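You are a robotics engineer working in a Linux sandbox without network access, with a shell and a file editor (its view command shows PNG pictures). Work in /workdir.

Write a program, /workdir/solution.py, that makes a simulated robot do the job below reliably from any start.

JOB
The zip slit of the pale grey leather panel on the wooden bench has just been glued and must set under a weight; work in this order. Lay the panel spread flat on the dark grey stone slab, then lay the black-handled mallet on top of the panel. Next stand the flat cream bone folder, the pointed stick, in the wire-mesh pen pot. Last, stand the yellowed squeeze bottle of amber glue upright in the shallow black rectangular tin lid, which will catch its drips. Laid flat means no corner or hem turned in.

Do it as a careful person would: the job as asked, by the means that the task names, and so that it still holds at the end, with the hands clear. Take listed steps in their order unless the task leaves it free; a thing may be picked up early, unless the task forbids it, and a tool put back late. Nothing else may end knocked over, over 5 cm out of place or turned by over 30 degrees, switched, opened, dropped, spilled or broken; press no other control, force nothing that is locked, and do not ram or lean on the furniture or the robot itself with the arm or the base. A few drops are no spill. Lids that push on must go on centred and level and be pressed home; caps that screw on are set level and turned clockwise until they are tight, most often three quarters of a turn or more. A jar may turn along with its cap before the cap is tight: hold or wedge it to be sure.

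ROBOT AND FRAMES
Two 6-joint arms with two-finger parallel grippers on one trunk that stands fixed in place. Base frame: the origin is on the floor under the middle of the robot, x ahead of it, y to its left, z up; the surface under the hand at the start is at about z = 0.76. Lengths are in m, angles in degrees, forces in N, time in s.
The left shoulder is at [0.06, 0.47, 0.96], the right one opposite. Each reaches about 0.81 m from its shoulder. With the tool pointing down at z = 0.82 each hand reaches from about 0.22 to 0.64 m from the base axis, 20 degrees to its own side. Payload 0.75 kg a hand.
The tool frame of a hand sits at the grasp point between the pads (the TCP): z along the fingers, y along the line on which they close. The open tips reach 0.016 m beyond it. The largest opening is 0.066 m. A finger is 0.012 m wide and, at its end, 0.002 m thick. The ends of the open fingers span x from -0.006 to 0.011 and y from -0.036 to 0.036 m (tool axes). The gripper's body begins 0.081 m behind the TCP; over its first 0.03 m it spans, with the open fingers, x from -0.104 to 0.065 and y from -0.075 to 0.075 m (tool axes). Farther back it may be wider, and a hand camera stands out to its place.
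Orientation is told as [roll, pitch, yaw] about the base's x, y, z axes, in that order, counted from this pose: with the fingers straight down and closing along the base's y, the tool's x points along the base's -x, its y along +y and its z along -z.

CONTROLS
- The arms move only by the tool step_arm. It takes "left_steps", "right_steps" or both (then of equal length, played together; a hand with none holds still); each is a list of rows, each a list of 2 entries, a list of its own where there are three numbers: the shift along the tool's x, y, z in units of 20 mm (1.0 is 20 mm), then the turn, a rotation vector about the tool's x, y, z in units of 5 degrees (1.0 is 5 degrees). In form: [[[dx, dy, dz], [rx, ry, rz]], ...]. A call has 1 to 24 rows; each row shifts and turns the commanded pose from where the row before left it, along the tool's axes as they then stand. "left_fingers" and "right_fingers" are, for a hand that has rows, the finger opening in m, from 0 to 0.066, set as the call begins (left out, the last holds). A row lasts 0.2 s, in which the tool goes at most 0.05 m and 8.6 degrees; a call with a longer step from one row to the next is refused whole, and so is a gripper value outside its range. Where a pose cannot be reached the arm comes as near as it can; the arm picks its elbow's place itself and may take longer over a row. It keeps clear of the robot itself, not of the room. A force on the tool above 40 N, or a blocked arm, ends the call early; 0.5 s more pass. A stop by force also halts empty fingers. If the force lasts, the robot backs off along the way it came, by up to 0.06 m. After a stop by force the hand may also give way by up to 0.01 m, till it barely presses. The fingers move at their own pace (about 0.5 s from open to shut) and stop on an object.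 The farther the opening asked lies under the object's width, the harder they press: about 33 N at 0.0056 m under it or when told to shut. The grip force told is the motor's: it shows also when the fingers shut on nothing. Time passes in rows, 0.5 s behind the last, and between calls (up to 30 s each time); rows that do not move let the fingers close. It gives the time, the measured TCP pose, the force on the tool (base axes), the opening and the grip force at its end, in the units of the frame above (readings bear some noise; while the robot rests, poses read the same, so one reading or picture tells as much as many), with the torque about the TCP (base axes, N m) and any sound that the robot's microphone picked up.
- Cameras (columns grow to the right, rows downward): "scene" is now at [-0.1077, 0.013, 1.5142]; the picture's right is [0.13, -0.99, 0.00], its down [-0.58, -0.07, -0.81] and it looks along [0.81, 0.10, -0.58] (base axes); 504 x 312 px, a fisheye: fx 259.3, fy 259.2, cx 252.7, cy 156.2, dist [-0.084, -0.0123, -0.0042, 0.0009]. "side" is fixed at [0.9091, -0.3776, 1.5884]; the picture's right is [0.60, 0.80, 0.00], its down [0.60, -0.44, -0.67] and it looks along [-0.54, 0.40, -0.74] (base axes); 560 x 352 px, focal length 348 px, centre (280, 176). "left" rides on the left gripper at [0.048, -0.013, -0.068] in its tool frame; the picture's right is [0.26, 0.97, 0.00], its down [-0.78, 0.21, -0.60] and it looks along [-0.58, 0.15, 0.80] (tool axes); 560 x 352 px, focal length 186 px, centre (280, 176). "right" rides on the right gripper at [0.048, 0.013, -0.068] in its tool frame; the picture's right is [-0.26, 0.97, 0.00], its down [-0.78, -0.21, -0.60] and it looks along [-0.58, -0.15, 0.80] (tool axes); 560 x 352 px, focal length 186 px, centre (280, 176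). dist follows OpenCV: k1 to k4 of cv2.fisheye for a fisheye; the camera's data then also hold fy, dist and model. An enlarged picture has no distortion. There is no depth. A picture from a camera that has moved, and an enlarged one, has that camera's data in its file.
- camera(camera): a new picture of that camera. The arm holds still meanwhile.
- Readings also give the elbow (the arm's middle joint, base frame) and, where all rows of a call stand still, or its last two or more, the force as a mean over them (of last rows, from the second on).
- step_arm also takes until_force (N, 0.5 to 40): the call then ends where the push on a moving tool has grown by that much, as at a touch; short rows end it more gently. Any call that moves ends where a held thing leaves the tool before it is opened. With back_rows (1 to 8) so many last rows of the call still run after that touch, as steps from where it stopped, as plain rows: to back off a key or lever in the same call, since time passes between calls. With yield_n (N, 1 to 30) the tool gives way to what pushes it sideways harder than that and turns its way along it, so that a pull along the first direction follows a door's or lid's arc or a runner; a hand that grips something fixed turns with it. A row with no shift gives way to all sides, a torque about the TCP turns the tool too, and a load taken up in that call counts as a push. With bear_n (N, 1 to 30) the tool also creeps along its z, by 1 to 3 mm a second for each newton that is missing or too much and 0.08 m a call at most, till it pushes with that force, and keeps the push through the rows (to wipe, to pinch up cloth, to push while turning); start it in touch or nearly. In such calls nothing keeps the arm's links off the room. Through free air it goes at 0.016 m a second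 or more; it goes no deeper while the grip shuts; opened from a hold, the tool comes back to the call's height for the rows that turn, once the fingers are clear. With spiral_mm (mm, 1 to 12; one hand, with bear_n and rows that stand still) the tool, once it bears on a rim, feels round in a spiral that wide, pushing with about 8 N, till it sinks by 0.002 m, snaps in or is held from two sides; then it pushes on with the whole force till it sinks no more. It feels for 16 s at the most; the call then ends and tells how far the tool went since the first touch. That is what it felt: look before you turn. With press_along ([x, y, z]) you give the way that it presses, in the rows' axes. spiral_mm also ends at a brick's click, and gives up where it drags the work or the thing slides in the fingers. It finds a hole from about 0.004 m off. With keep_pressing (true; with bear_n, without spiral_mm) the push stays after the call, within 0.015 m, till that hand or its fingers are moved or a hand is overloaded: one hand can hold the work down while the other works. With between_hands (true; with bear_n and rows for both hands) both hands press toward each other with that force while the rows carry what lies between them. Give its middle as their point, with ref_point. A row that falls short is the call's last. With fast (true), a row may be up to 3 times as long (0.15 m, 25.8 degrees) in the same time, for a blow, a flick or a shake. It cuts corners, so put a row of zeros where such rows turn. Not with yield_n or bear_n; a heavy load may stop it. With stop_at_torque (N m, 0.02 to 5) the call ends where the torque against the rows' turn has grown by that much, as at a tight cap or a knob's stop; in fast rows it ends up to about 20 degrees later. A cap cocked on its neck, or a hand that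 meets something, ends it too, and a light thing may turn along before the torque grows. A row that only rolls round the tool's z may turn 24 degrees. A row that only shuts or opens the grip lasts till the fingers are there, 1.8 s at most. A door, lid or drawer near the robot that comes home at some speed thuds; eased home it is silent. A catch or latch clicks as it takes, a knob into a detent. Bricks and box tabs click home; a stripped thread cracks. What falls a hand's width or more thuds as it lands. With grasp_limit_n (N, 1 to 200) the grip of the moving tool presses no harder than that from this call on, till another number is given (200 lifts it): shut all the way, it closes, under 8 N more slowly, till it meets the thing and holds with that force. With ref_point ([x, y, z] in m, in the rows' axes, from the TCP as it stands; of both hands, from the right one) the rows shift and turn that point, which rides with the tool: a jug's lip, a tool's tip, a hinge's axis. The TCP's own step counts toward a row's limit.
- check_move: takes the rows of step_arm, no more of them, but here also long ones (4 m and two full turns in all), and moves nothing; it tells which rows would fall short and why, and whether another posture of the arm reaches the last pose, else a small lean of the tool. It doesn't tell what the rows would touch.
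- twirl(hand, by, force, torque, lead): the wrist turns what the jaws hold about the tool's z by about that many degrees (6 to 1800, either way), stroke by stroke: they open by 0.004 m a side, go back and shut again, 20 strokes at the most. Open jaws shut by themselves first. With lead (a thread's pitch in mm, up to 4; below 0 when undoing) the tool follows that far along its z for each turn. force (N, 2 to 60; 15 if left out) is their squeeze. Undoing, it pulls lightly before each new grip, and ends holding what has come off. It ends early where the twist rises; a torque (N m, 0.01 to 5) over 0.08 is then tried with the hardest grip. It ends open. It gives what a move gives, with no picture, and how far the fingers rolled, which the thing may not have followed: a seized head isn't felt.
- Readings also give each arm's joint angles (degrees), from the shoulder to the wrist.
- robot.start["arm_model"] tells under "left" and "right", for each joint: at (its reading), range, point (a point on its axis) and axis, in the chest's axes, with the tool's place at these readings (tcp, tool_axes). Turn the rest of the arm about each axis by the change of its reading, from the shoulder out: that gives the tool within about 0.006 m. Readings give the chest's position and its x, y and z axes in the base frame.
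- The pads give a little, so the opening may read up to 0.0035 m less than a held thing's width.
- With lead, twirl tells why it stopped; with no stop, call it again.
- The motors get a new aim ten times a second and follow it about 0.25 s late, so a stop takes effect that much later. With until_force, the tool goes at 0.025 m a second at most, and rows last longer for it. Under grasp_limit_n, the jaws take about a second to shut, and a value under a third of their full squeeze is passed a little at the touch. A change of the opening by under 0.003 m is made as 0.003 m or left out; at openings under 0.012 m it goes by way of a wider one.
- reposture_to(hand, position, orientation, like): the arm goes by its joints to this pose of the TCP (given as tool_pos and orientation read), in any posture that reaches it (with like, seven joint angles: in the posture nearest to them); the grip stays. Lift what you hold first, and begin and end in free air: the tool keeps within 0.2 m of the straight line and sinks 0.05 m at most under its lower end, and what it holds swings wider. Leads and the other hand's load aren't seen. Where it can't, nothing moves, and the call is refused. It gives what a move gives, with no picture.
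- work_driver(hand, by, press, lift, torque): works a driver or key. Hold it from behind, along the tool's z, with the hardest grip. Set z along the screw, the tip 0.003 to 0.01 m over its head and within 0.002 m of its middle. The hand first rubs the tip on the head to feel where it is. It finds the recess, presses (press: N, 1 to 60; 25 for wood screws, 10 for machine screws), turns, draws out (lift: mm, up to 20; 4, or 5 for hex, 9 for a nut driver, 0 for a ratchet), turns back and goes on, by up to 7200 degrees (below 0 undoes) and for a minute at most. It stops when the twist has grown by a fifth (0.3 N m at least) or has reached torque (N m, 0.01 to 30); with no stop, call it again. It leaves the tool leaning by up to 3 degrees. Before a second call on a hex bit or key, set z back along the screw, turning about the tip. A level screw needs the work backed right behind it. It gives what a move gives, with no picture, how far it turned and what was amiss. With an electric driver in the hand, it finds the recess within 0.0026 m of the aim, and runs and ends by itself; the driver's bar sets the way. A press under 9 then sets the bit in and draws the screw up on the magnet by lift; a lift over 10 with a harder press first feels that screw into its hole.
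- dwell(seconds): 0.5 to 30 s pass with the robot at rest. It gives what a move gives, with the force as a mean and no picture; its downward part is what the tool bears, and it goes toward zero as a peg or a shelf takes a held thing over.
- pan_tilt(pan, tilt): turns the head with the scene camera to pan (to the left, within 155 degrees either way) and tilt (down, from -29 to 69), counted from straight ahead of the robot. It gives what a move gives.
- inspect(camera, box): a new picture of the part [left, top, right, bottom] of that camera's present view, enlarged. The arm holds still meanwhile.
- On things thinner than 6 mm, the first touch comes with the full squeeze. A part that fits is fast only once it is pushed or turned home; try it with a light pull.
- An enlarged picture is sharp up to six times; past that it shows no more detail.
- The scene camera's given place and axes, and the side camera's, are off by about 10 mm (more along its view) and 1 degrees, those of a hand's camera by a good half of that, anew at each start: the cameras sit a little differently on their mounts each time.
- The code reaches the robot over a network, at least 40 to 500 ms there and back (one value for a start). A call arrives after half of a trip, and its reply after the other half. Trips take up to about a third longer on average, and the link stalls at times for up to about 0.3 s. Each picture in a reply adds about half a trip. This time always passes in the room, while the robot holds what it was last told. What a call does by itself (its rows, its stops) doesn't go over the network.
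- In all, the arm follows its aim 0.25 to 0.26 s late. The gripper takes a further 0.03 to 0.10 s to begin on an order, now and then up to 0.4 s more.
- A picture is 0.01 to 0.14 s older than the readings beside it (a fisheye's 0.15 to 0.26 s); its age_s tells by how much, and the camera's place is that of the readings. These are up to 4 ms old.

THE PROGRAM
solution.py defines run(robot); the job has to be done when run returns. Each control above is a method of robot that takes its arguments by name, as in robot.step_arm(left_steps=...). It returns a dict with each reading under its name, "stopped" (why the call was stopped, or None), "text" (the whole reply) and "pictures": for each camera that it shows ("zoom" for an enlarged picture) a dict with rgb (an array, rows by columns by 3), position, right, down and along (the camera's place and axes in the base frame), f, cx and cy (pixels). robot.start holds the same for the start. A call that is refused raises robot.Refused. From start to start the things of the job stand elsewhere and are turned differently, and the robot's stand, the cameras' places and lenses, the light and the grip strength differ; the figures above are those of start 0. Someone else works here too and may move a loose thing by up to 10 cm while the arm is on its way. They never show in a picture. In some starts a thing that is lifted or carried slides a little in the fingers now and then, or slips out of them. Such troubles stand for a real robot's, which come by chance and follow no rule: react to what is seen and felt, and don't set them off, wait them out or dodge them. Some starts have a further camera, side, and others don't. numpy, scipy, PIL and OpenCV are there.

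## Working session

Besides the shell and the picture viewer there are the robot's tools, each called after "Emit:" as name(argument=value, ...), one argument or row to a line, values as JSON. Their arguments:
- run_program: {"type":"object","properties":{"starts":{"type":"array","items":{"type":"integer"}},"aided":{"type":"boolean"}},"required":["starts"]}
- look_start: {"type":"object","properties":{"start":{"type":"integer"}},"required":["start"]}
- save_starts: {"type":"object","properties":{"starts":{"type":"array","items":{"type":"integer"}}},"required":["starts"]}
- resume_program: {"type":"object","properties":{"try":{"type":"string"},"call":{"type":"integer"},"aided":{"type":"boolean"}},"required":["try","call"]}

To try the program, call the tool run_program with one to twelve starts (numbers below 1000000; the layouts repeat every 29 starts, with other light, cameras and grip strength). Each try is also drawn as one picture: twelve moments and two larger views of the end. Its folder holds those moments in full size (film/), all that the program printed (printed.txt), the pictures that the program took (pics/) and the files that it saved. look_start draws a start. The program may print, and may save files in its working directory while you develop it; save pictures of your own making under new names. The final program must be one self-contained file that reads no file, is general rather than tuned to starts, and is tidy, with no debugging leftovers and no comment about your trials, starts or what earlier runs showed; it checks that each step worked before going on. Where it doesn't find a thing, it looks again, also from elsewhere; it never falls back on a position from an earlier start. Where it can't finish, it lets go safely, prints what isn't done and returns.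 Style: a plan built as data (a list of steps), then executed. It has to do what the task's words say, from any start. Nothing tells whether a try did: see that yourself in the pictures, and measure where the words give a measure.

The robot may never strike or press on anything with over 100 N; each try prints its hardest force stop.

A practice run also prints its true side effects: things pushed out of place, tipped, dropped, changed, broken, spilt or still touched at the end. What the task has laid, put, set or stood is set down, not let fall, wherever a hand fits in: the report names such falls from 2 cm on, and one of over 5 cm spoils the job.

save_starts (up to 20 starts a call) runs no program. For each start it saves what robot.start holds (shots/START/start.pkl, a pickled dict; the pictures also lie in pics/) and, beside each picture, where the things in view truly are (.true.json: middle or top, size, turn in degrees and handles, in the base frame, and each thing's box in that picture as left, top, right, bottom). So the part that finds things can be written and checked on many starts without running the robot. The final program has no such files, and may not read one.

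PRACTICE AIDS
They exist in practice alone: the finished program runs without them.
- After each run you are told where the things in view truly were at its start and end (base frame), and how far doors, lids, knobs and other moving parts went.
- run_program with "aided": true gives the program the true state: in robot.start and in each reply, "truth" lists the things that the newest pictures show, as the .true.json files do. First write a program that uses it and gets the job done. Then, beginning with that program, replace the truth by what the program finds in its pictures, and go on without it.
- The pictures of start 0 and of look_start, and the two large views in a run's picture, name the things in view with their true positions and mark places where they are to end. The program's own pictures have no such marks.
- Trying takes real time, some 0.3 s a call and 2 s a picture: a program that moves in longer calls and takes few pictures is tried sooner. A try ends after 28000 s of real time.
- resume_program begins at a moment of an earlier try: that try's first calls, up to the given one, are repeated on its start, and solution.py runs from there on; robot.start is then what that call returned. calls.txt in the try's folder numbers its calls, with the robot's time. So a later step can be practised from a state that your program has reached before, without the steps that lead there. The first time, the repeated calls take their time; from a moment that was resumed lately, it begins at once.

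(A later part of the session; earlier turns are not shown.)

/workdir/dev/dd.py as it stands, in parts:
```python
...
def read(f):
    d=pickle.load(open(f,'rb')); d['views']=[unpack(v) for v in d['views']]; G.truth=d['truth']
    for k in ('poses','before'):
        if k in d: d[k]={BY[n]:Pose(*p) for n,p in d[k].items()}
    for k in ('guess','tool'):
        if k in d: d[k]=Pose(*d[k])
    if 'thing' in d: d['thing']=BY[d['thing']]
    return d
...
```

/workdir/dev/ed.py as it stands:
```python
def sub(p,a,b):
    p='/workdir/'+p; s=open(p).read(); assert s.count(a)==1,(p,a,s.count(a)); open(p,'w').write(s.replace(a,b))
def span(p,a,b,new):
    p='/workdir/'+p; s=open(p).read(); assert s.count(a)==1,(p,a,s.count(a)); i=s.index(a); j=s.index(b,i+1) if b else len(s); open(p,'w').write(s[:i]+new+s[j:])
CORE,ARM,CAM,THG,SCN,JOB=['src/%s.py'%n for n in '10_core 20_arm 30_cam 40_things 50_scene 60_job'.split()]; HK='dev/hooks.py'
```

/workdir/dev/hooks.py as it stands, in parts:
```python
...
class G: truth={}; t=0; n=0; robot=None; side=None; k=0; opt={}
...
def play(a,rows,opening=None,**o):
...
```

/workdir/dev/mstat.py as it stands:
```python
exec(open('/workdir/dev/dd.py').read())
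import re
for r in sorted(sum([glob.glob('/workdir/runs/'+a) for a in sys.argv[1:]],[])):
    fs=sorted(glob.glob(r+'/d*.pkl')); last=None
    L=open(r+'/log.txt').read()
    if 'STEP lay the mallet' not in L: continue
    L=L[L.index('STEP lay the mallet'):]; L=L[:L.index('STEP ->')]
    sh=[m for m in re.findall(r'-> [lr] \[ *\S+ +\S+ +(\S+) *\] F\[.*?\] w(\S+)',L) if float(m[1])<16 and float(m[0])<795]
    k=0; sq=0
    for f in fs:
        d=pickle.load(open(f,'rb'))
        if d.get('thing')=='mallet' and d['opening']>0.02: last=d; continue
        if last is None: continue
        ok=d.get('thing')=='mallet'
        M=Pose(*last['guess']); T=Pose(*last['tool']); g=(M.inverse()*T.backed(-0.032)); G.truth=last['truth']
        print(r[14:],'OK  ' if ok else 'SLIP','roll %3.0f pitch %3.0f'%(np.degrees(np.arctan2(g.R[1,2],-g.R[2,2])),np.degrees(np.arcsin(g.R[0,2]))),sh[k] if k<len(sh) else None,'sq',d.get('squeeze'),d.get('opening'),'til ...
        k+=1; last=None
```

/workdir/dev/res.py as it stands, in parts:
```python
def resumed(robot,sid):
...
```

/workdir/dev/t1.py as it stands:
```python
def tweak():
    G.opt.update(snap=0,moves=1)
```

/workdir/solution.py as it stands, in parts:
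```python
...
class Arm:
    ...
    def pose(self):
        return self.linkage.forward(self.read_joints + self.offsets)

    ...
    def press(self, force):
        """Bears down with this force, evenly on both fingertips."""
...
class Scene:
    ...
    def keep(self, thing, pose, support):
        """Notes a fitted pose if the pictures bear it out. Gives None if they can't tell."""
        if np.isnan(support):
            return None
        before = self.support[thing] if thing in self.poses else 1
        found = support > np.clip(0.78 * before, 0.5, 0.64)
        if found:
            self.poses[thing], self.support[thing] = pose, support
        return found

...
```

```bash
cd /workdir && python - <<'E'
exec(open('dev/ed.py').read())
sub(SCN,"found = support > np.clip(0.78 * before, 0.5, 0.64)","found = bool(support > np.clip(0.78 * before, 0.5, 0.64))")
E
cat src/*.py dev/hooks.py dev/t1.py > solution.py; python -c "import solution"; grep -n "is False\|is True\|is None" src/*.py
```

```text
src/10_core.py:83:        self.R = np.eye(3) if R is None else R
src/20_arm.py:48:        if self.read_joints is None:
src/20_arm.py:70:        if q is None:
src/20_arm.py:82:        if q is None:
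src/20_arm.py:185:        if poses is None:
src/30_cam.py:46:        if self.colours is None:
src/50_scene.py:203:            if doubtful or self.locate(thing, pose, [self.top_view]) is False:
src/50_scene.py:219:        if self.support[thing] and self.locate(thing, pose, self.views_of(thing, pose, arm)) is False:
```

Emit:
run_program(
  starts=[0,6,8,27],
  aided=true,
)

```text
start 0: the program ran to its end; ended at 221 s after 206 calls; force stops 0; side effects: none; picture: runs/031_start0/film.png
truly, at the start (base frame, m): bag panel in work middle [0.28, -0.117, 0.761], its own corners [[0.191, -0.034, 0.761], [0.222, -0.223, 0.762], [0.353, -0.202, 0.761], [0.322, -0.013, 0.761]], 100% lying open; granite slab top [0.301, 0.117, 0.789], turned -86.0 degrees; two-faced mallet middle [0.694, 0.076, 0.772], turned 67.0 degrees; blunt bone folder middle [0.251, 0.302, 0.763], turned -138.0 degrees; pen pot top [0.446, 0.379, 0.764], turned 83.0 degrees; used glue bottle middle [0.645, 0.251, 0.819], turned 134.0 degrees; ink pad lid top [0.535, -0.123, 0.764], turned -34.0 degrees; pen pot middle [0.446, 0.379, 0.809], turned 83.0 degrees; nozzle cap of the used glue bottle middle [0.645, 0.251, 0.898], turned 134.0 degrees; granite slab middle [0.301, 0.117, 0.775], turned -86.0 degrees; pad of work tickets middle [0.63, 0.385, 0.763], turned -84.0 degrees; pencil middle [0.58, 0.56, 0.764], turned -80.0 degrees; rubber stamp middle [0.67, 0.56, 0.799], turned -85.0 degrees; lift-off lid of the ink pad middle [0.535, -0.123, 0.765], turned -34.0 degrees; ink pad middle [0.754, 0.56, 0.767], turned -90.0 degrees
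truly, at the end (base frame, m): bag panel in work middle [0.307, 0.125, 0.791], its own corners [[0.23, 0.219, 0.793], [0.235, 0.027, 0.791], [0.368, 0.031, 0.791], [0.361, 0.223, 0.792]], 100% lying open; granite slab top [0.301, 0.117, 0.789], turned -86.0 degrees; two-faced mallet middle [0.29, 0.079, 0.803], turned -8.0 degrees; blunt bone folder middle [0.469, 0.395, 0.837], turned -146.0 degrees; pen pot top [0.448, 0.38, 0.764], turned 83.0 degrees; used glue bottle middle [0.538, -0.129, 0.823], turned 84.0 degrees; ink pad lid top [0.535, -0.123, 0.764], turned -34.0 degrees; lid of the glue pot middle [0.36, -0.65, 0.818], turned -90.0 degrees; glue brush middle [0.335, -0.576, 0.765], turned -87.0 degrees; glue pot middle [0.36, -0.65, 0.791], turned -90.0 degrees; nozzle cap of the new glue bottle middle [0.5, -0.65, 0.898], turned -70.0 degrees; pen pot middle [0.448, 0.38, 0.809], turned 83.0 degrees; steel star stamp middle [0.33, -0.719, 0.767], turned -90.0 degrees; new glue bottle middle [0.5, -0.65, 0.819], turned -70.0 degrees; crepe rubber block middle [0.54, -0.57, 0.769], turned -70.0 degrees; pencil middle [0.58, 0.56, 0.764], turned -80.0 degrees
The job is done.

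start 6: the program crashed; ended at 127 s after 117 calls; force stops 0; side effects: mallet is still touched; picture: runs/031_start6/film.png
truly, at the start (base frame, m): bag panel in work middle [0.28, -0.217, 0.761], its own corners [[0.191, -0.134, 0.761], [0.222, -0.323, 0.762], [0.353, -0.302, 0.761], [0.322, -0.113, 0.761]], 100% lying open; granite slab top [0.35, 0.03, 0.789], turned -90.0 degrees; two-faced mallet middle [0.557, -0.223, 0.772], turned -10.0 degrees; blunt bone folder middle [0.242, 0.221, 0.763], turned -126.0 degrees; pen pot top [0.409, 0.304, 0.764], turned 48.0 degrees; used glue bottle middle [0.611, 0.035, 0.819], turned -136.0 degrees; ink pad lid top [0.404, -0.212, 0.764], turned 94.0 degrees; pen pot middle [0.409, 0.304, 0.809], turned 48.0 degrees; granite slab middle [0.35, 0.03, 0.775], turned -90.0 degrees; nozzle cap of the used glue bottle middle [0.611, 0.035, 0.898], turned -136.0 degrees; lift-off lid of the ink pad middle [0.404, -0.212, 0.765], turned 94.0 degrees; pad of work tickets middle [0.63, 0.285, 0.763], turned -84.0 degrees; pencil middle [0.58, 0.46, 0.764], turned -80.0 degrees; rubber stamp middle [0.67, 0.46, 0.799], turned -85.0 degrees
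truly, at the end (base frame, m): bag panel in work middle [0.356, 0.029, 0.791], its own corners [[0.286, 0.126, 0.791], [0.28, -0.065, 0.791], [0.412, -0.068, 0.791], [0.415, 0.123, 0.791]], 100% lying open; granite slab top [0.35, 0.03, 0.789], turned -90.0 degrees; two-faced mallet middle [0.554, -0.222, 0.803], turned -10.0 degrees; blunt bone folder middle [0.242, 0.221, 0.763], turned -126.0 degrees; pen pot top [0.409, 0.304, 0.764], turned 48.0 degrees; used glue bottle middle [0.611, 0.035, 0.819], turned -136.0 degrees; ink pad lid top [0.404, -0.212, 0.764], turned 94.0 degrees; lift-off lid of the ink pad middle [0.404, -0.212, 0.765], turned 94.0 degrees; nozzle cap of the used glue bottle middle [0.611, 0.035, 0.898], turned -136.0 degrees; granite slab middle [0.35, 0.03, 0.775], turned -90.0 degrees; pen pot middle [0.409, 0.304, 0.809], turned 48.0 degrees; pencil middle [0.58, 0.46, 0.764], turned -80.0 degrees
())
  File "solution.py", line 1795, in run
    _run(G.robot); log('wall',time.time()-t,'cpu',time.process_time())
    ~~~~^^^^^^^^^
  File "solution.py", line 1681, in run
    if not carry_out(job, step):
           ~~~~~~~~~^^^^^^^^^^^
  File "solution.py", line 1789, in carry_out
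    G.opt['step']=step.things; log('STEP',step.what); r=_carry_out(job,step,*a,**k); log('STEP ->',r); return r
                                                        ~~~~~~~~~~^^^^^^^^^^^^^^^^^
  File "solution.py", line 1672, in carry_out
    attempt(job, step.what, action)
    ~~~~~~~^^^^^^^^^^^^^^^^^^^^^^^^
  File "solution.py", line 1659, in attempt
    action(job)
    ~~~~~~^^^^^
  File "solution.py", line 1615, in lay_mallet
    job.move_thing(MALLET, PANEL, targets)
    ~~~~~~~~~~~~~~^^^^^^^^^^^^^^^^^^^^^^^^
  File "solution.py", line 1503, in move_thing
    load = self.pick_up(arm, thing, grip)
  File "solution.py", line 1491, in pick_up
    self.load.lift()
    ~~~~~~~~~~~~~~^^
  File "solution.py", line 1338, in lift
    self.look()
    ~~~~~~~~~^^
  File "solution.py", line 1309, in look
    self.grip = self.scene.grip_seen(self.thing, self.arm, self.grip)
                ~~~~~~~~~~~~~~~~~~~~^^^^^^^^^^^^^^^^^^^^^^^^^^^^^^^^^
  File "solution.py", line 1739, in grip_seen
    r=_gs(s,thing,arm,grip); log('  HELD',thing.name,'before:',versus(thing,arm.pose*grip.inverse()),'after:',versus(thing,arm.pose*r.inverse()),'w%.1f'%(1000*arm.opening)); return r
  File "solution.py", line 1127, in grip_seen
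    slid = fit(thing, best_match(thing, views, poses, shifts, 0.003)[1], views, HELD[thing],
                      ~~~~~~~~~~^^^^^^^^^^^^^^^^^^^^^^^^^^^^^^^^^^^^
  File "solution.py", line 813, in best_match
    inner, outer = (view.colours_at(shifts[:, None] + points + side * normals)
    ^^^^^^^^^^^^
  File "solution.py", line 813, in <genexpr>
    inner, outer = (view.colours_at(shifts[:, None] + points + side * normals)
                    ~~~~~~~~~~~~~~~^^^^^^^^^^^^^^^^^^^^^^^^^^^^^^^^^^^^^^^^^^^
  File "solution.py", line 421, in colours_at
    return cv2.remap(self.colours, np.float32(self.project(points)), None, cv2.INTER_LINEAR,
           ~~~~~~~~~^^^^^^^^^^^^^^^^^^^^^^^^^^^^^^^^^^^^^^^^^^^^^^^^^^^^^^^^^^^^^^^^^^^^^^^^
                     borderMode=cv2.BORDER_REPLICATE)
                     ^^^^^^^^^^^^^^^^^^^^^^^^^^^^^^^^
cv2.error: OpenCV(4.12.0) /io/opencv/modules/imgproc/src/imgwarp.cpp:1703: error: (-215:Assertion failed) !_map1.empty() in function 'remap'

start 8: the program ran to its end; ended at 338 s after 358 calls; force stops 0; side effects: none; picture: runs/031_start8/film.png
truly, at the start (base frame, m): bag panel in work middle [0.33, -0.317, 0.761], its own corners [[0.241, -0.234, 0.761], [0.272, -0.423, 0.762], [0.403, -0.402, 0.761], [0.372, -0.213, 0.761]], 100% lying open; granite slab top [0.349, -0.057, 0.789], turned -55.0 degrees; two-faced mallet middle [0.744, -0.24, 0.772], turned 42.0 degrees; blunt bone folder middle [0.357, 0.139, 0.763], turned 4.0 degrees; pen pot top [0.547, 0.128, 0.764], turned -98.0 degrees; used glue bottle middle [0.683, 0.004, 0.819], turned 128.0 degrees; ink pad lid top [0.465, -0.33, 0.764], turned -90.0 degrees; granite slab middle [0.349, -0.057, 0.775], turned -55.0 degrees; pen pot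 middle [0.547, 0.128, 0.809], turned -98.0 degrees; nozzle cap of the used glue bottle middle [0.683, 0.004, 0.898], turned 128.0 degrees; lift-off lid of the ink pad middle [0.465, -0.33, 0.765], turned -90.0 degrees; pad of work tickets middle [0.68, 0.185, 0.763], turned -84.0 degrees
truly, at the end (base frame, m): bag panel in work middle [0.36, -0.056, 0.791], its own corners [[0.246, -0.018, 0.791], [0.353, -0.177, 0.791], [0.462, -0.102, 0.791], [0.353, 0.055, 0.791]], 100% lying open; granite slab top [0.349, -0.057, 0.789], turned -55.0 degrees; two-faced mallet middle [0.35, -0.112, 0.803], turned -4.0 degrees; blunt bone folder middle [0.559, 0.106, 0.836], turned 104.0 degrees; pen pot top [0.547, 0.128, 0.764], turned -98.0 degrees; used glue bottle middle [0.468, -0.331, 0.823], turned -171.0 degrees; ink pad lid top [0.466, -0.33, 0.764], turned -91.0 degrees; nozzle cap of the used glue bottle middle [0.468, -0.331, 0.901], turned -171.0 degrees; lift-off lid of the ink pad middle [0.466, -0.33, 0.765], turned -91.0 degrees; glue brush middle [0.385, -0.776, 0.765], turned -87.0 degrees; lid of the glue pot middle [0.41, -0.85, 0.818], turned -90.0 degrees
While trying to bring the panel onto the slab: the panel is not in the right hand.
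While trying to bring the panel onto the slab: stopped in row 3 (right hand): the held thing left the tool.
While trying to bring the panel onto the slab: stopped in row 4 (right hand): the held thing left the tool.
While trying to lay the mallet on the panel: the mallet is not in the right hand.
The job is done.

start 27: the program ran to its end; ended at 299 s after 281 calls; force stops 1, the hardest at 40 N; side effects: none; picture: runs/031_start27/film.png
truly, at the start (base frame, m): bag panel in work middle [0.33, -0.167, 0.761], its own corners [[0.241, -0.084, 0.761], [0.272, -0.273, 0.762], [0.403, -0.252, 0.761], [0.372, -0.063, 0.761]], 100% lying open; granite slab top [0.362, 0.057, 0.789], turned -92.0 degrees; two-faced mallet middle [0.724, -0.105, 0.772], turned 123.0 degrees; blunt bone folder middle [0.349, 0.333, 0.763], turned -132.0 degrees; pen pot top [0.509, 0.247, 0.764], turned 154.0 degrees; used glue bottle middle [0.657, 0.14, 0.819], turned -161.0 degrees; ink pad lid top [0.483, -0.269, 0.764], turned 167.0 degrees; granite slab middle [0.362, 0.057, 0.775], turned -92.0 degrees; lift-off lid of the ink pad middle [0.483, -0.269, 0.765], turned 167.0 degrees; pen pot middle [0.509, 0.247, 0.809], turned 154.0 degrees; nozzle cap of the used glue bottle middle [0.657, 0.14, 0.898], turned -161.0 degrees
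truly, at the end (base frame, m): bag panel in work middle [0.367, 0.054, 0.791], its own corners [[0.298, 0.152, 0.791], [0.29, -0.039, 0.791], [0.423, -0.043, 0.791], [0.428, 0.148, 0.791]], 100% lying open; granite slab top [0.362, 0.057, 0.789], turned -92.0 degrees; two-faced mallet middle [0.364, 0.099, 0.803], turned 178.0 degrees; blunt bone folder middle [0.528, 0.231, 0.836], turned 138.0 degrees; pen pot top [0.509, 0.247, 0.764], turned 154.0 degrees; used glue bottle middle [0.481, -0.269, 0.823], turned 100.0 degrees; ink pad lid top [0.483, -0.269, 0.764], turned 167.0 degrees; glue brush middle [0.385, -0.626, 0.765], turned -87.0 degrees; lid of the glue pot middle [0.41, -0.7, 0.818], turned -90.0 degrees; nozzle cap of the used glue bottle middle [0.481, -0.269, 0.901], turned 100.0 degrees; glue pot middle [0.41, -0.7, 0.791], turned -90.0 degrees; nozzle cap of the new glue bottle middle [0.55, -0.7, 0.898], turned -70.0 degrees; steel star stamp middle [0.38, -0.769, 0.767], turned -90.0 degrees; new glue bottle middle [0.55, -0.7, 0.819], turned -70.0 degrees; lift-off lid of the ink pad middle [0.483, -0.269, 0.765], turned 167.0 degrees; pen pot middle [0.509, 0.247, 0.809], turned 154.0 degrees
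The job is done.
```

```bash
cd /workdir; sed -n 118,249p src/40_things.py; python dev/mstat.py '031*'; grep -n "!\|STEP\|fingers" runs/031_start8/log.txt | cut -c1-170 | head -50; grep -n -B3 -A2 "!" runs/031_start27/log.txt | cut -c1-200
```

```text
               Piece(turned([(5, 7), (100, 7)], 0) * (1, 1, 0.7) + (0, 0, 15), GREY),
               Piece(turned([(-42, 10), (-37, 15), (37, 15), (42, 10)], 1) + (109, 0, 16), ANY))
FOLDER = Thing("folder", 360,
               Piece(prism([(-74, -9), (-74, 9), (48, -10.5), (48, 10.5), (75, -1), (75, 1)], 3, 6),
                     CREAM))
POT = Thing("pen pot", 1,
            Piece(turned([(0, 38.5), (6, 38.5)]), GREY),
            Piece(turned([(93, 40), (96, 40)]), GREY, opaque=False),
            Piece(turned([(0, 38.5), (96, 40)]), ANY, opaque=False))
BOTTLE = Thing("glue bottle", 1,
               Piece(turned([(103.5, 15.5), (118.5, 15.5)]), YELLOWED),
               Piece(turned([(118, 6), (171, 1.5)]), YELLOWED),
               Piece(turned([(0, 27.5), (4, 30.5), (12, 30.5)]), AMBER),
               Piece(turned([(0, 27.5), (4, 30.5), (82, 31), (93, 25), (105, 14)]), ANY))
LID = Thing("tin lid", 180,
            Piece(prism(rounded(55.5, 37.5, 3), 9, 9.5), BLACK),
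            Piece(prism(rounded(56, 38, 3), 0, 9), BLACK))
THINGS = (SLAB, PANEL, POT, BOTTLE, LID, MALLET, FOLDER)
BASE_PLATE = Piece(prism(rounded(175, 700, 0), 700, 834), ANY)

SLAB_TOP = BENCH_Z + 0.03
FLOOR_THICKNESS = 0.004
PANEL_THICKNESS = 0.002
MALLET_BALANCE = vec(0.06, 0, 0.015)
MALLET_HEAD = vec(0.109, 0, 0.016)
SLIT_SIDE = -0.031
PINCH_SPOT = vec(0.085, 0.012, PANEL_THICKNESS)
FOLDER_HALF = 0.0745

# Places along the long things, and how far their undersides are off level ground there (mm)
UNDERSIDES = {MALLET: [(-119, 4), (-55, 0), (10, 3), (15, 8), (95, 8), (105, 0), (110, 0)],
              FOLDER: [(-70, 0), (70, 0)]}


# ---------------------------------------------------------------- finding things in pictures

# How far (mm) and by how much (degrees) a thing may be off its guessed pose, in its own axes
RESTING = vec(20, 20, 0.01, 0.01, 0.01, 10)
TILTED = vec(10, 10, 2, 8, 8, 0.01)
HELD = {MALLET: vec(4, 1, 1, 3, 3, 0.7), FOLDER: vec(4, 0.5, 0.5, 1, 3, 0.5),
        BOTTLE: vec(1, 1, 3, 3, 3, 1)}


def in_sight(view, points, others):
    """Which of the points neither the robot nor the other things hide."""
    shown = view.shows(points) & ~BASE_PLATE.hides(points, view.pose.p)
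    for thing, pose in others.items():
        shown &= ~thing.hides(pose, points, view.pose.p)
    return shown


def best_match(thing, views, poses, shifts, slack):
    """The score and the pose at which the outline fits best, of all poses with all shifts."""
    matches = []
    for pose in poses:
        scores = []
        for view in views:
            points, normals, colours = thing.outline(pose, view.pose.p, thing.radius / 9)
            inner, outer = (view.colours_at(shifts[:, None] + points + side * normals)
                            for side in (-slack, slack))
            contrast = np.linalg.norm(inner - outer, axis=-1)
            score = likeness(inner, colours) * (1 - 0.4 * likeness(outer, colours))
            scores.append(score * contrast / (contrast + 0.1) * view.shows(points))
        totals = np.hstack(scores).mean(axis=1)
        matches.append((totals.max(), pose.shifted(shifts[totals.argmax()])))
    return max(matches, key=first)


def guesses(thing, view, area):
    """Scored poses at which a thing may rest within an area of the Grid."""
    stride = 4
    anchor = thing.pieces[0].corners.mean(axis=0)
    cells = np.dstack(np.meshgrid(*(np.arange(0, n, stride) for n in Grid.SHAPE[::-1])))
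    places = Grid.places(cells, BENCH_Z + anchor[2])
    likely = likeness(view.colours_at(places), thing.pieces[0].colour) > 0.7
    count, labels = cv2.connectedComponents(np.uint8(likely & area[::stride, ::stride]))
    found = []
    for label in range(1, count):
        spots = places[labels == label]
        if len(spots) < 12:
            continue
        middle = spots.mean(axis=0)
        poses = [Pose(middle - rot_z(yaw) @ anchor, rot_z(yaw)) for yaw in range(0, thing.period, 5)]
        found.append(best_match(thing, [view], poses, spots - middle, 0.004))
    return found


def nearest_edges(view, points, normals, colours, reach):
    """How far along each normal the likeliest edge lies, and how clear it is (0 to 1)."""
    step = 0.0005
    offsets = np.arange(-reach - 0.003, reach + 0.003 + step / 2, step)
    profiles = view.colours_at(points[:, None] + offsets[:, None] * normals[:, None])
    contrast = np.linalg.norm(gaussian_filter1d(profiles, 1.8, axis=1, order=1), axis=-1) * 6
    before, at, after = contrast[:, 5:-7], contrast[:, 6:-6], contrast[:, 7:-5]
    offsets = offsets[6:-6]
    clear = (at > before) * (at >= after) * at ** 2 / (at ** 2 + 0.07 ** 2)
    clear *= 0.3 + 0.7 * likeness(profiles[:, 2:-10], colours[:, None])
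    merit = clear * (1 - 0.5 * likeness(profiles[:, 10:-2], colours[:, None]))
    best = np.arange(len(points)), (merit * (1 - 0.5 * (offsets / reach) ** 2)).argmax(axis=1)
    shift = np.clip(peak_shift(before[best], at[best], after[best]), -1, 1)
    return offsets[best[1]] + step * shift, clear[best]


def fit(thing, pose, views, spread, others, pivot=(0, 0, 0)):
    """The pose near a guess at which the thing's edges lie on those in the pictures.

    Also gives the share of the edges in sight that were found: NaN if too few are in sight.
    """
    error, pivot = np.zeros(6), Pose(pivot)
    for reach in (0.007, 0.005, 0.003, 0.0025):
        current = nudged(pose * pivot, error) * pivot.inverse()
        parts, expected = [], 0
        for view in views:
            points, normals, colours = thing.outline(current, view.pose.p, 0.003)
            expected += len(points) / len(views)
            shown = in_sight(view, points, others)
            if shown.any():
                edge = points[shown], normals[shown]
                parts.append((*edge, *nearest_edges(view, *edge, colours[shown], reach)))
        if sum(len(part[0]) for part in parts) < 0.3 * expected:
            return pose, np.nan
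        points, normals, offsets, clear = (np.concatenate(part) for part in zip(*parts))
        normals = normals @ current.R
        levers = (current * pivot).inverse().apply(points)
        slopes = np.hstack([normals, np.radians(1000) * np.cross(levers, normals)])
        change = np.zeros(6)
        for scale in np.geomspace(1000 * reach, 0.8, 6):
            weights = 0.2 * clear ** 2 / (1 + ((1000 * offsets - slopes @ change) / scale) ** 2)
            change = np.linalg.solve(slopes.T * weights @ slopes + np.diag(spread ** -2),
                                     slopes.T * weights @ (1000 * offsets) - error * spread ** -2)
        error += change
    return nudged(pose * pivot, error) * pivot.inverse(), float(np.mean(clear > 0.4))
031_start0 OK   roll  -0 pitch -40 ('782.', '13.2') sq 33.2 0.0132 tilt 1
031_start27 OK   roll   0 pitch -40 ('782.', '13.3') sq 32.9 0.0133 tilt 2
4:9 STEP bring the panel onto the slab
17:33   fingers r [ 292.6 -238.9  777.4] F[-0.  2. 22.] w37.8 -> r [ 293.2 -237.4  777.3] F[-2. -1. 18.] w0.0
36:60   fingers r [ 311.2 -237.4  777.2] F[-1. -3. 21.] w40.3 -> r [ 310.6 -235.   777. ] F[-1. -0. 21.] w1.1
37:62    ! stopped in row 3 (right hand): the held thing left the tool; the commanded pose is now the measured one
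55:86   fingers r [ 330.5 -236.7  777.1] F[-6. -5. 23.] w40.6 -> r [ 331.5 -234.5  777.1] F[-8. -6. 20.] w8.1
56:88    ! stopped in row 4 (right hand): the held thing left the tool; the commanded pose is now the measured one
74:114   fingers r [ 345.1 -234.3  777.2] F[-12. -10.  21.] w40.3 -> r [ 347.  -232.3  777.1] F[-6. -5. 19.] w2.5
81:126   fingers r [285.8   3.3 810.3] F[0. 3. 5.] w2.5 -> r [286.3   2.7 809.2] F[-3. -4.  3.] w40.6
83:129   fingers r [289.6   5.8 831.7] F[-0. -0. -9.] w40.6 -> r [289.9   6.6 833.3] F[ 4.  8. -7.] w5.0
93:146 STEP -> True
94:146 STEP spread the panel flat on the slab
113:174 STEP -> True
114:174 STEP lay the mallet on the panel
126:190   fingers r [ 695.  -199.2  787.3] F[-20. -11.  12.] w30.2 -> r [ 695.5 -199.2  785.7] F[-10.  -7.  10.] w19.3
128:193   fingers r [ 695.3 -199.4  785.2] F[-15. -10.   9.] w18.5 -> r [ 695.  -199.4  784.9] F[-14. -10.  10.] w13.4
129:196    ! stopped in row 11 (right hand): the held thing left the tool; the commanded pose is now the measured one
148:222   fingers r [ 678.2 -205.1  782.7] F[-24. -11.   4.] w30.0 -> r [ 677.9 -204.6  782.2] F[-22. -11.   4.] w19.0
150:225   fingers r [ 676.  -204.8  779.7] F[28. 14. -7.] w19.3 -> r [ 675.8 -204.6  781. ] F[13.  7. -2.] w13.4
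166:244   fingers r [348.9 -50.5 813.5] F[ -7. -15.   3.] w13.7 -> r [350.3 -47.9 813.7] F[-2. -6.  3.] w18.5
168:246   fingers r [347.3 -49.6 814.3] F[ 5.  9. -8.] w18.5 -> r [346.7 -49.3 816.4] F[ 6. 18. -6.] w29.4
176:252 STEP -> True
177:252 STEP stand the bone folder in the pen pot
189:265   fingers l [299.3 132.4 778.8] F[-4.  4.  8.] w34.2 -> l [299.7 134.4 778.5] F[-6. 10.  8.] w17.6
205:286   fingers l [557.3 103.9 896.6] F[ 5. -3.  5.] w17.6 -> l [557.1 103.5 897.5] F[-3.  2. -0.] w33.6
212:292 STEP -> True
213:292 STEP stand the glue bottle in the tin lid
225:307   fingers r [676.   -3.4 874. ] F[-14. -15.  10.] w55.4 -> r [676.6  -3.6 874.4] F[-10. -12.   8.] w30.2
240:331   fingers r [ 467.9 -341.4  878.1] F[-17.   2.  10.] w30.2 -> r [ 467.7 -341.1  873.4] F[-13.   2.   5.] w56.3
247:337 STEP -> True
44-96    mv 2 l [331.4  57.4 820.8] F[ 2. -4.  5.] w40.3 off [0.1 0.4 1.3] 0.2 e80
45-97    mv 3 l [331.4  57.2 810.9] F[ 4. -5.  5.] w40.3 off [ 0.1  0.2 -1.6] 0.1 e81
46-98    mv 2 l [330.9  57.4 807.8] F[-4.  4.  4.] w40.3 off [-0.5  0.4 -0.7] 0.3 e81
47:100    ! stopped in row 3 (left hand): the force on the tool passed its limit at 40 N (the readings are from after the stop); the commanded pose is now the measured one
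48-101    mv 6 l [347.   51.3 807.1] F[-13.  15.   8.] w40.3 off [-0.7 -3.   0.3] 0.6 e77
49-103    mv 4 l [347.9  55.7 847.4] F[-2.  1. -8.] w40.3 off [ 1.1  4.  -9.8] 1.0 e75Traceback (most recent call last):
  File "/workdir/dev/mstat.py", line 7, in <module>
    L=L[L.index('STEP lay the mallet'):]; L=L[:L.index('STEP ->')]
                                               ~~~~~~~^^^^^^^^^^^
ValueError: substring not found
```

```bash
cd /workdir && sed -n '122,130p;144,151p' runs/031_start8/log.txt | cut -c1-170; cat dev/res.py; grep -n "" runs/031_start8/calls.txt | sed -n 25,50p | cut -c1-120; grep -h "fingers" runs/0[23]*/log.txt | grep -E "F\[.*(1[6-9]|2[0-9])\.\] w(3[7-9]|4[01])" | grep -v "w0.0" | awk '{print $NF}' | tr '\n' ' '; sed -n 40,100p src/40_things.py
```

```text
184   fit#71 mallet 2  0.88 [ 742. -243.  760.] 132 err [-1.7 -2.6 -0. ] -0.1 tilt 0/2
186    mv 2 r [ 684.2 -199.3  790.1] F[-18. -10.   7.] w30.0 off [-1.1 -1.3  0.2] 0.1 e62
187    mv 2 r [ 691.4 -198.9  788.3] F[-20. -12.   9.] w30.2 off [ 1.8 -0.9  2.1] 0.3 e59
188    mv 3 r [ 695.  -199.2  787.3] F[-20. -11.  12.] w30.2 off [ 2.4 -1.2  3.8] 0.2 e58
190   fingers r [ 695.  -199.2  787.3] F[-20. -11.  12.] w30.2 -> r [ 695.5 -199.2  785.7] F[-10.  -7.  10.] w19.3
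191    mv 3 r [ 695.3 -199.4  785.2] F[-15. -10.   9.] w18.5 off [ 1.1 -1.4  3.2] 0.3 e58
193   fingers r [ 695.3 -199.4  785.2] F[-15. -10.   9.] w18.5 -> r [ 695.  -199.4  784.9] F[-14. -10.  10.] w13.4
196    ! stopped in row 11 (right hand): the held thing left the tool; the commanded pose is now the measured one
205    mv 27 r [ 249.2 -500.2 1049.1] F[12.  0.  3.] w0.0 off [-0.8 -0.2 -0.9] 1.1 e122
217   fit#83 mallet 2  0.88 [ 713. -255.  760.] 121 err [-3.8 -3.1 -0. ] -2.2 tilt 0/2
218    mv 2 r [ 671.4 -205.7  792.7] F[-20.  -9.   4.] w30.0 off [0.2 0.4 0.1] 0.7 e57
219    mv 2 r [ 675.  -207.4  785.4] F[-22. -11.   4.] w30.0 off [-0.3 -2.3 -0.7] 0.3 e56
220    mv 3 r [ 678.2 -205.1  782.7] F[-24. -11.   4.] w30.0 off [ 0.8 -0.4 -0.1] 0.5 e54
222   fingers r [ 678.2 -205.1  782.7] F[-24. -11.   4.] w30.0 -> r [ 677.9 -204.6  782.2] F[-22. -11.   4.] w19.0
223    mv 1 r [ 676.  -204.8  779.7] F[28. 14. -7.] w19.3 off [-1.6 -0.2 -2.8] 0.2 e54
225   fingers r [ 676.  -204.8  779.7] F[28. 14. -7.] w19.3 -> r [ 675.8 -204.6  781. ] F[13.  7. -2.] w13.4
229    mv 4 r [ 625.4 -225.4  799.9] F[ -0.  -1. -12.] w13.4 off [ -2.5  -0.5 -13. ] 1.4 e76
def resumed(robot,sid):
    import pickle
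    s0=pickle.load(open('/workdir/shots/%d/start.pkl'%sid,'rb'))
    for k in s0: robot.start.setdefault(k,s0[k])
    G.robot=Spy(robot); G.key='_'.join(map(str,s0['left_tool_pos'])); G.sid=sid
    G.side=s0['pictures'].get('side'); G.opt.update(snap=1,moves=1)
    job=Job(G.robot)
    x=np.load('/workdir/dev/cal/%s.npy'%G.key).reshape(5,6); job.eyes.head_error=x[0]
    for i,a in enumerate(job.arms): a.offsets,a.mount_error=x[1+2*i:3+2*i]
    return job
def peek(a,name=''):
    snap(a.pose.p*(1,1,.4)+(0,-.04,.47),'mv',52); t=G.truth[NAMES[PANEL]]
    log('  ',name,(1000*a.pose.p).round(),t['lies_open'],(1000*np.array(t['own_corners'])).astype(int).tolist())
25:25 25.9 s camera
26:26 27.2 s step_arm
27:27 28.2 s step_arm
28:28 29.4 s step_arm
29:29 29.4 s inspect
30:30 29.5 s camera
31:31 30.4 s step_arm
32:32 31.1 s step_arm
33:33 33.1 s step_arm
34:34 35.5 s step_arm
35:35 36.2 s step_arm
36:36 40.4 s step_arm
37:37 40.5 s inspect
38:38 40.6 s inspect
39:39 40.6 s inspect
40:40 40.8 s inspect
41:41 40.8 s inspect
42:42 41.0 s inspect
43:43 41.0 s inspect
44:44 41.1 s inspect
45:45 45.6 s step_arm
46:46 45.7 s inspect
47:47 45.8 s camera
48:48 46.9 s step_arm
49:49 47.0 s inspect
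50:50 47.1 s camera
w2.3 w3.8 w4.4 w4.4 w2.2 w7.8 w2.2 w2.0 w4.5 w4.1 w4.3 w2.2 w4.9 w5.2 w4.8 w4.8 w6.6 w2.5 w4.2 w2.0 w4.4 w7.6 w3.2 w2.8 w8.0 w32.4 w22.8 w8.0 w1.6 w28.4 w2.3 w1.4 w1.6 w32.8 w27.9 w7.9 w29.3 w7.8 w29.9 w30.4 w32.0 w31.3 w26.5 w12.9 w29.6 w4.0 w31.4 w31.4 w24.1 w22.4 w18.8 w32.7 w9.9 w2.2 w16.4 w35.2 w32.8 w14.0 w20.4 w23.6 w31.4 w3.2 w33.5 w11.8 w21.0 w31.5 w9.7 w11.2 w6.9 w17.8 w34.4 w28.2 w34.7 w22.2 w32.2 w2.7 w27.4 w31.5 w24.5 w27.7 w32.8 w17.9 w3.7 w15.6 w25.3 w27.5 w9.7 w30.4 w4.0 w26.8 w20.2 w4.0 w32.0 w2.5 w18.4 w23.4 w28.1 w22.0 w28.1 w32.8 w2.2 w22.7 w14.8 w31.1 w29.4 w24.1 w30.2 w2.0 w3.5 w6.8 w1.1 w8.1 w2.5     """A convex part of a thing, from corners in mm."""

    def __init__(self, corners, colour, opaque=True):
        self.corners, self.colour, self.opaque = corners / 1000, colour, opaque
        faces = np.unique(ConvexHull(self.corners).equations.round(5), axis=0)
        self.normals, self.depths = faces[:, :3], faces[:, 3]

    def distance(self, points):
        return (points @ self.normals.T + self.depths).max(axis=-1)

    def hides(self, points, eye):
        outside = points @ self.normals.T + self.depths + 0.0002
        rate = (eye - points) @ self.normals.T + 1e-12
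        enter = np.where(rate < 0, -outside / rate, 0).max(axis=1)
        return enter < np.where(rate > 0, -outside / rate, 1).min(axis=1)

    def outline(self, eye, spacing):
        """Points along the silhouette as seen from eye, and their outward normals."""
        middle = self.corners.mean(axis=0)
        ahead = unit(middle - eye)
        across = unit(np.cross(ahead, (0.1, 0.99, 0.01)))
        local = (self.corners - eye) @ np.column_stack([across, np.cross(ahead, across), ahead])
        hull = cv2.convexHull(np.float32(1000 * local[:, :2] / local[:, 2:]), returnPoints=False)
        ring = self.corners[hull.ravel()]
        sides = np.roll(ring, -1, axis=0) - ring
        normals = np.cross(sides, ring - eye) / np.linalg.norm(ring - eye, axis=1)[:, None]
        lengths = np.linalg.norm(normals, axis=1) + 1e-12
        normals *= (np.sign(np.sum(normals * (ring - middle), axis=1)) / lengths)[:, None]
        ends = np.cumsum(lengths)
        marks = np.arange(spacing / 2, ends[-1], spacing)
        side = np.searchsorted(ends, marks)
        shares = 1 - (ends[side] - marks) / lengths[side]
        return ring[side] + shares[:, None] * sides[side], normals[side]


class Thing:
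    """A thing's shape, with the origin under its middle and x along it.

    The search for it starts from the colour of its first piece. It looks the same again after
    a turn by period degrees.
    """

    def __init__(self, name, period, *pieces):
        self.name, self.period, self.pieces = name, period, pieces
        self.corners = np.vstack([piece.corners for piece in pieces])
        self.middle = (self.corners.min(axis=0) + self.corners.max(axis=0)) / 2
        self.radius = np.linalg.norm(self.corners - self.middle, axis=1).max()
        self.skin = np.vstack([self.outline(Pose([0, 0, 0]), eye, 0.012)[0] for eye in np.eye(3)])

    def distance(self, pose, points):
        local = pose.inverse().apply(points)
        return np.min([piece.distance(local) for piece in self.pieces], axis=0)

    def hides(self, pose, points, eye, even_faintly=True):
        points, eye = pose.inverse().apply(points), pose.inverse().apply(eye)
        return np.any([piece.hides(points, eye) for piece in self.pieces
                       if piece.opaque or even_faintly], axis=0)

    def outline(self, pose, eye, spacing):
        """Points on the edges seen from eye, their outward normals and the colours inside."""
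        parts = [piece.outline(pose.inverse().apply(eye), spacing) for piece in self.pieces]
```

```bash
cd /workdir && sed -n 100,110p src/40_things.py; sed -n 1,16p runs/031_start8/calls.txt | tr '\n' ';'; sed -n '11,17p;30,36p;49,55p;68,74p' runs/031_start8/log.txt | grep -v fit | cut -c1-150; grep -l "" runs/*start8/log.txt
```

```text
        parts = [piece.outline(pose.inverse().apply(eye), spacing) for piece in self.pieces]
        colours = np.repeat([piece.colour for piece in self.pieces],
                            [len(points) for points, _ in parts], axis=0)
        points, normals = (np.vstack(part) for part in zip(*parts))
        points, normals = pose.apply(points), normals @ pose.R.T
        shown = ~self.hides(pose, points, eye, even_faintly=False)
        return points[shown], normals[shown], colours[shown]


SLAB = Thing("slab", 90,
             Piece(prism(rounded(99, 99, 0), 28.5, 29.5), GREY),
1 1.3 s pan_tilt;2 2.3 s dwell;3 2.4 s camera;4 7.8 s step_arm;5 9.4 s step_arm;6 9.4 s inspect;7 9.6 s inspect;8 9.7 s inspect;9 9.7 s inspect;10 9.8 s inspect;11 9.9 s inspect;12 10.0 s inspect;13 10.1 s inspect;14 21.8 s step_arm;15 21.8 s inspect;16 21.9 s camera;26    mv 2 r [ 292.4 -238.5  808.8] F[ 2. -0.  7.] w40.0 off [-0.4  0.7 -0.7] 0.3 e125
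27    mv 2 r [ 291.8 -240.3  788.5] F[1. 1. 6.] w40.0 off [-1.2 -0.9 -1. ] 0.5 e126
28    mv 2 r [ 293.7 -238.1  782.6] F[1. 0. 7.] w40.0 off [0.7 1.2 0.1] 0.4 e126
29    mv 3 r [ 292.  -239.4  778.3] F[-1. -1.  5.] w40.0 off [-1.  -0.1 -0.2] 0.3 e126
33   fingers r [ 292.6 -238.9  777.4] F[-0.  2. 22.] w37.8 -> r [ 293.2 -237.4  777.3] F[-2. -1. 18.] w0.0
50    mv 2 r [ 311.5 -236.7  808.9] F[2. 3. 8.] w40.0 off [ 0.6  0.8 -0.6] 0.2 e122
51    mv 2 r [ 312.  -237.2  788.3] F[1. 2. 6.] w40.0 off [ 0.7  0.5 -1.2] 0.4 e122
52    mv 2 r [ 311.5 -237.2  782.7] F[4. 1. 8.] w40.0 off [0.2 0.5 0.2] 0.3 e122
53    mv 3 r [ 310.5 -238.1  778.2] F[3. 3. 7.] w40.0 off [-0.8 -0.4 -0.3] 0.1 e123
60   fingers r [ 311.2 -237.4  777.2] F[-1. -3. 21.] w40.3 -> r [ 310.6 -235.   777. ] F[-1. -0. 21.] w1.1
75    mv 2 r [ 329.7 -234.8  808.8] F[1. 2. 6.] w40.0 off [-0.1  0.9 -0.7] 0.5 e118
76    mv 2 r [ 329.5 -236.5  788.9] F[1. 3. 6.] w40.0 off [-0.3 -0.4 -0.6] 0.3 e119
77    mv 2 r [ 329.8 -235.5  782.3] F[-10.  -7.   5.] w40.0 off [-0.   0.7 -0.2] 0.5 e119
78    mv 2 r [ 330.1 -236.8  778.2] F[-1.  0.  6.] w40.0 off [ 0.3 -0.7 -0.3] 0.2 e119
86   fingers r [ 330.5 -236.7  777.1] F[-6. -5. 23.] w40.6 -> r [ 331.5 -234.5  777.1] F[-8. -6. 20.] w8.1
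101    mv 2 r [ 344.6 -235.4  808.2] F[2. 1. 7.] w40.0 off [ 0.5 -0.5 -1.3] 0.3 e116
103    mv 2 r [ 343.4 -235.6  789.9] F[ 1. -0.  6.] w40.0 off [-0.6 -0.5  0.4] 0.3 e116
104    mv 2 r [ 342.9 -235.   781. ] F[-0. -2.  7.] w40.0 off [-1.1  0.1 -1.5] 0.4 e116
105    mv 2 r [ 344.1 -234.7  778.9] F[1. 2. 7.] w40.0 off [0.2 0.4 0.4] 0.5 e116
114   fingers r [ 345.1 -234.3  777.2] F[-12. -10.  21.] w40.3 -> r [ 347.  -232.3  777.1] F[-6. -5. 19.] w2.5
runs/018_start8/log.txt
runs/020_start8/log.txt
runs/030_start8/log.txt
runs/031_start8/log.txt
```

```bash
cd /workdir && cat > dev/t3.py <<'E'
def run(robot):
    job=resumed(robot,8); a=job.arms[1]; G.opt['snap']=0
    def show(n):
        T=np.array(a.reply['right_ft_torque'])
        print(n,'tilt %.2f'%np.degrees(a.pose.R[2,1]),'z %.1f'%(1000*a.pose.p[2]),'F',a.force.round(),'Tx %.2f'%(T@a.pose.R[:,0]),'w%.1f'%(1000*a.opening))
    show('start'); print(a.pose.R.round(2).tolist())
    a.press(22); show('pressed'); c=0
    for d in [1]*6+[-1]*12+[1]*6:
        c+=d; a.play([[[0,0,0],[d/5,0,0]]]); show(c)
E
cat src/*.py dev/hooks.py dev/res.py dev/t3.py > solution.py
```

```text
(no output)
```

Emit:
resume_program(
  try="031_start8",
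  call=28,
  aided=true,
)

```text
start 8: the program ran to its end; ended at 53 s after 31 calls; force stops 0; side effects: panel is still touched; picture: runs/032_start8/film.png
truly, at the start (base frame, m): bag panel in work middle [0.33, -0.317, 0.761], its own corners [[0.241, -0.234, 0.761], [0.272, -0.423, 0.762], [0.403, -0.402, 0.761], [0.372, -0.213, 0.761]], 100% lying open; granite slab top [0.349, -0.057, 0.789], turned -55.0 degrees; two-faced mallet middle [0.744, -0.24, 0.772], turned 42.0 degrees; blunt bone folder middle [0.357, 0.139, 0.763], turned 4.0 degrees; pen pot top [0.547, 0.128, 0.764], turned -98.0 degrees; used glue bottle middle [0.683, 0.004, 0.819], turned 128.0 degrees; ink pad lid top [0.465, -0.33, 0.764], turned -90.0 degrees; granite slab middle [0.349, -0.057, 0.775], turned -55.0 degrees; pen pot middle [0.547, 0.128, 0.809], turned -98.0 degrees; nozzle cap of the used glue bottle middle [0.683, 0.004, 0.898], turned 128.0 degrees; lift-off lid of the ink pad middle [0.465, -0.33, 0.765], turned -90.0 degrees; pad of work tickets middle [0.68, 0.185, 0.763], turned -84.0 degrees
truly, at the end (base frame, m): bag panel in work middle [0.334, -0.313, 0.761], its own corners [[0.246, -0.23, 0.761], [0.274, -0.419, 0.761], [0.405, -0.4, 0.761], [0.377, -0.21, 0.761]], 100% lying open; granite slab top [0.349, -0.057, 0.789], turned -55.0 degrees; two-faced mallet middle [0.744, -0.24, 0.772], turned 42.0 degrees; blunt bone folder middle [0.357, 0.139, 0.763], turned 4.0 degrees; pen pot top [0.547, 0.128, 0.764], turned -98.0 degrees; used glue bottle middle [0.683, 0.004, 0.819], turned 128.0 degrees; ink pad lid top [0.465, -0.33, 0.764], turned -90.0 degrees; granite slab middle [0.349, -0.057, 0.775], turned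 -55.0 degrees; lift-off lid of the ink pad middle [0.465, -0.33, 0.765], turned -90.0 degrees; pen pot middle [0.547, 0.128, 0.809], turned -98.0 degrees
start tilt 0.13 z 778.2 F [-1. -1.  5.] Tx -0.02 w40.0
[[0.16, -0.99, -0.0], [-0.99, -0.16, -0.0], [0.0, 0.0, -1.0]]
pressed tilt -0.09 z 777.3 F [-3. -3. 24.] Tx -0.74 w40.0
1 tilt -0.59 z 777.2 F [ 3. -0. 28.] Tx -1.27 w40.9
2 tilt -1.21 z 777.4 F [ 3.  1. 29.] Tx -1.32 w40.9
3 tilt -2.56 z 778.0 F [ 2.  0. 30.] Tx -1.31 w40.9
4 tilt -3.59 z 778.3 F [ 1.  2. 31.] Tx -1.34 w40.9
5 tilt -5.03 z 778.9 F [ 1.  2. 32.] Tx -1.30 w40.6
6 tilt -6.17 z 779.2 F [ 1.  3. 33.] Tx -1.32 w40.6
5 tilt -5.55 z 779.1 F [-6. -5. 26.] Tx -0.41 w39.5
4 tilt -4.62 z 778.9 F [-7. -8. 22.] Tx -0.07 w39.2
3 tilt -3.59 z 778.5 F [-6. -6. 18.] Tx 0.02 w38.9
2 tilt -2.77 z 778.3 F [-6. -6. 18.] Tx 0.01 w38.9
1 tilt -1.95 z 778.0 F [-5. -4. 16.] Tx 0.11 w38.6
0 tilt -0.83 z 777.6 F [-4. -4. 17.] Tx 0.08 w38.9
-1 tilt 0.20 z 777.4 F [-6. -6. 16.] Tx 0.48 w39.2
-2 tilt 1.32 z 777.7 F [-8. -6. 16.] Tx 0.69 w39.8
-3 tilt 2.14 z 778.2 F [-7. -5. 16.] Tx 0.68 w39.8
-4 tilt 3.05 z 778.4 F [-6. -7. 19.] Tx 0.68 w39.8
-5 tilt 4.37 z 778.7 F [-7. -5. 18.] Tx 0.68 w39.8
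-6 tilt 4.97 z 779.0 F [-6. -5. 17.] Tx 0.73 w39.8
-5 tilt 4.66 z 778.9 F [ 1.  0. 22.] Tx -0.18 w38.9
-4 tilt 3.95 z 778.5 F [ 7.  4. 22.] Tx -0.00 w38.6
-3 tilt 3.14 z 777.9 F [ 4.  4. 22.] Tx -0.02 w38.1
-2 tilt 2.02 z 777.6 F [ 3.  2. 23.] Tx -0.06 w38.1
-1 tilt 1.01 z 777.5 F [ 3.  2. 24.] Tx -0.06 w38.1
0 tilt 0.20 z 777.3 F [ 4.  4. 23.] Tx -0.44 w38.4
```

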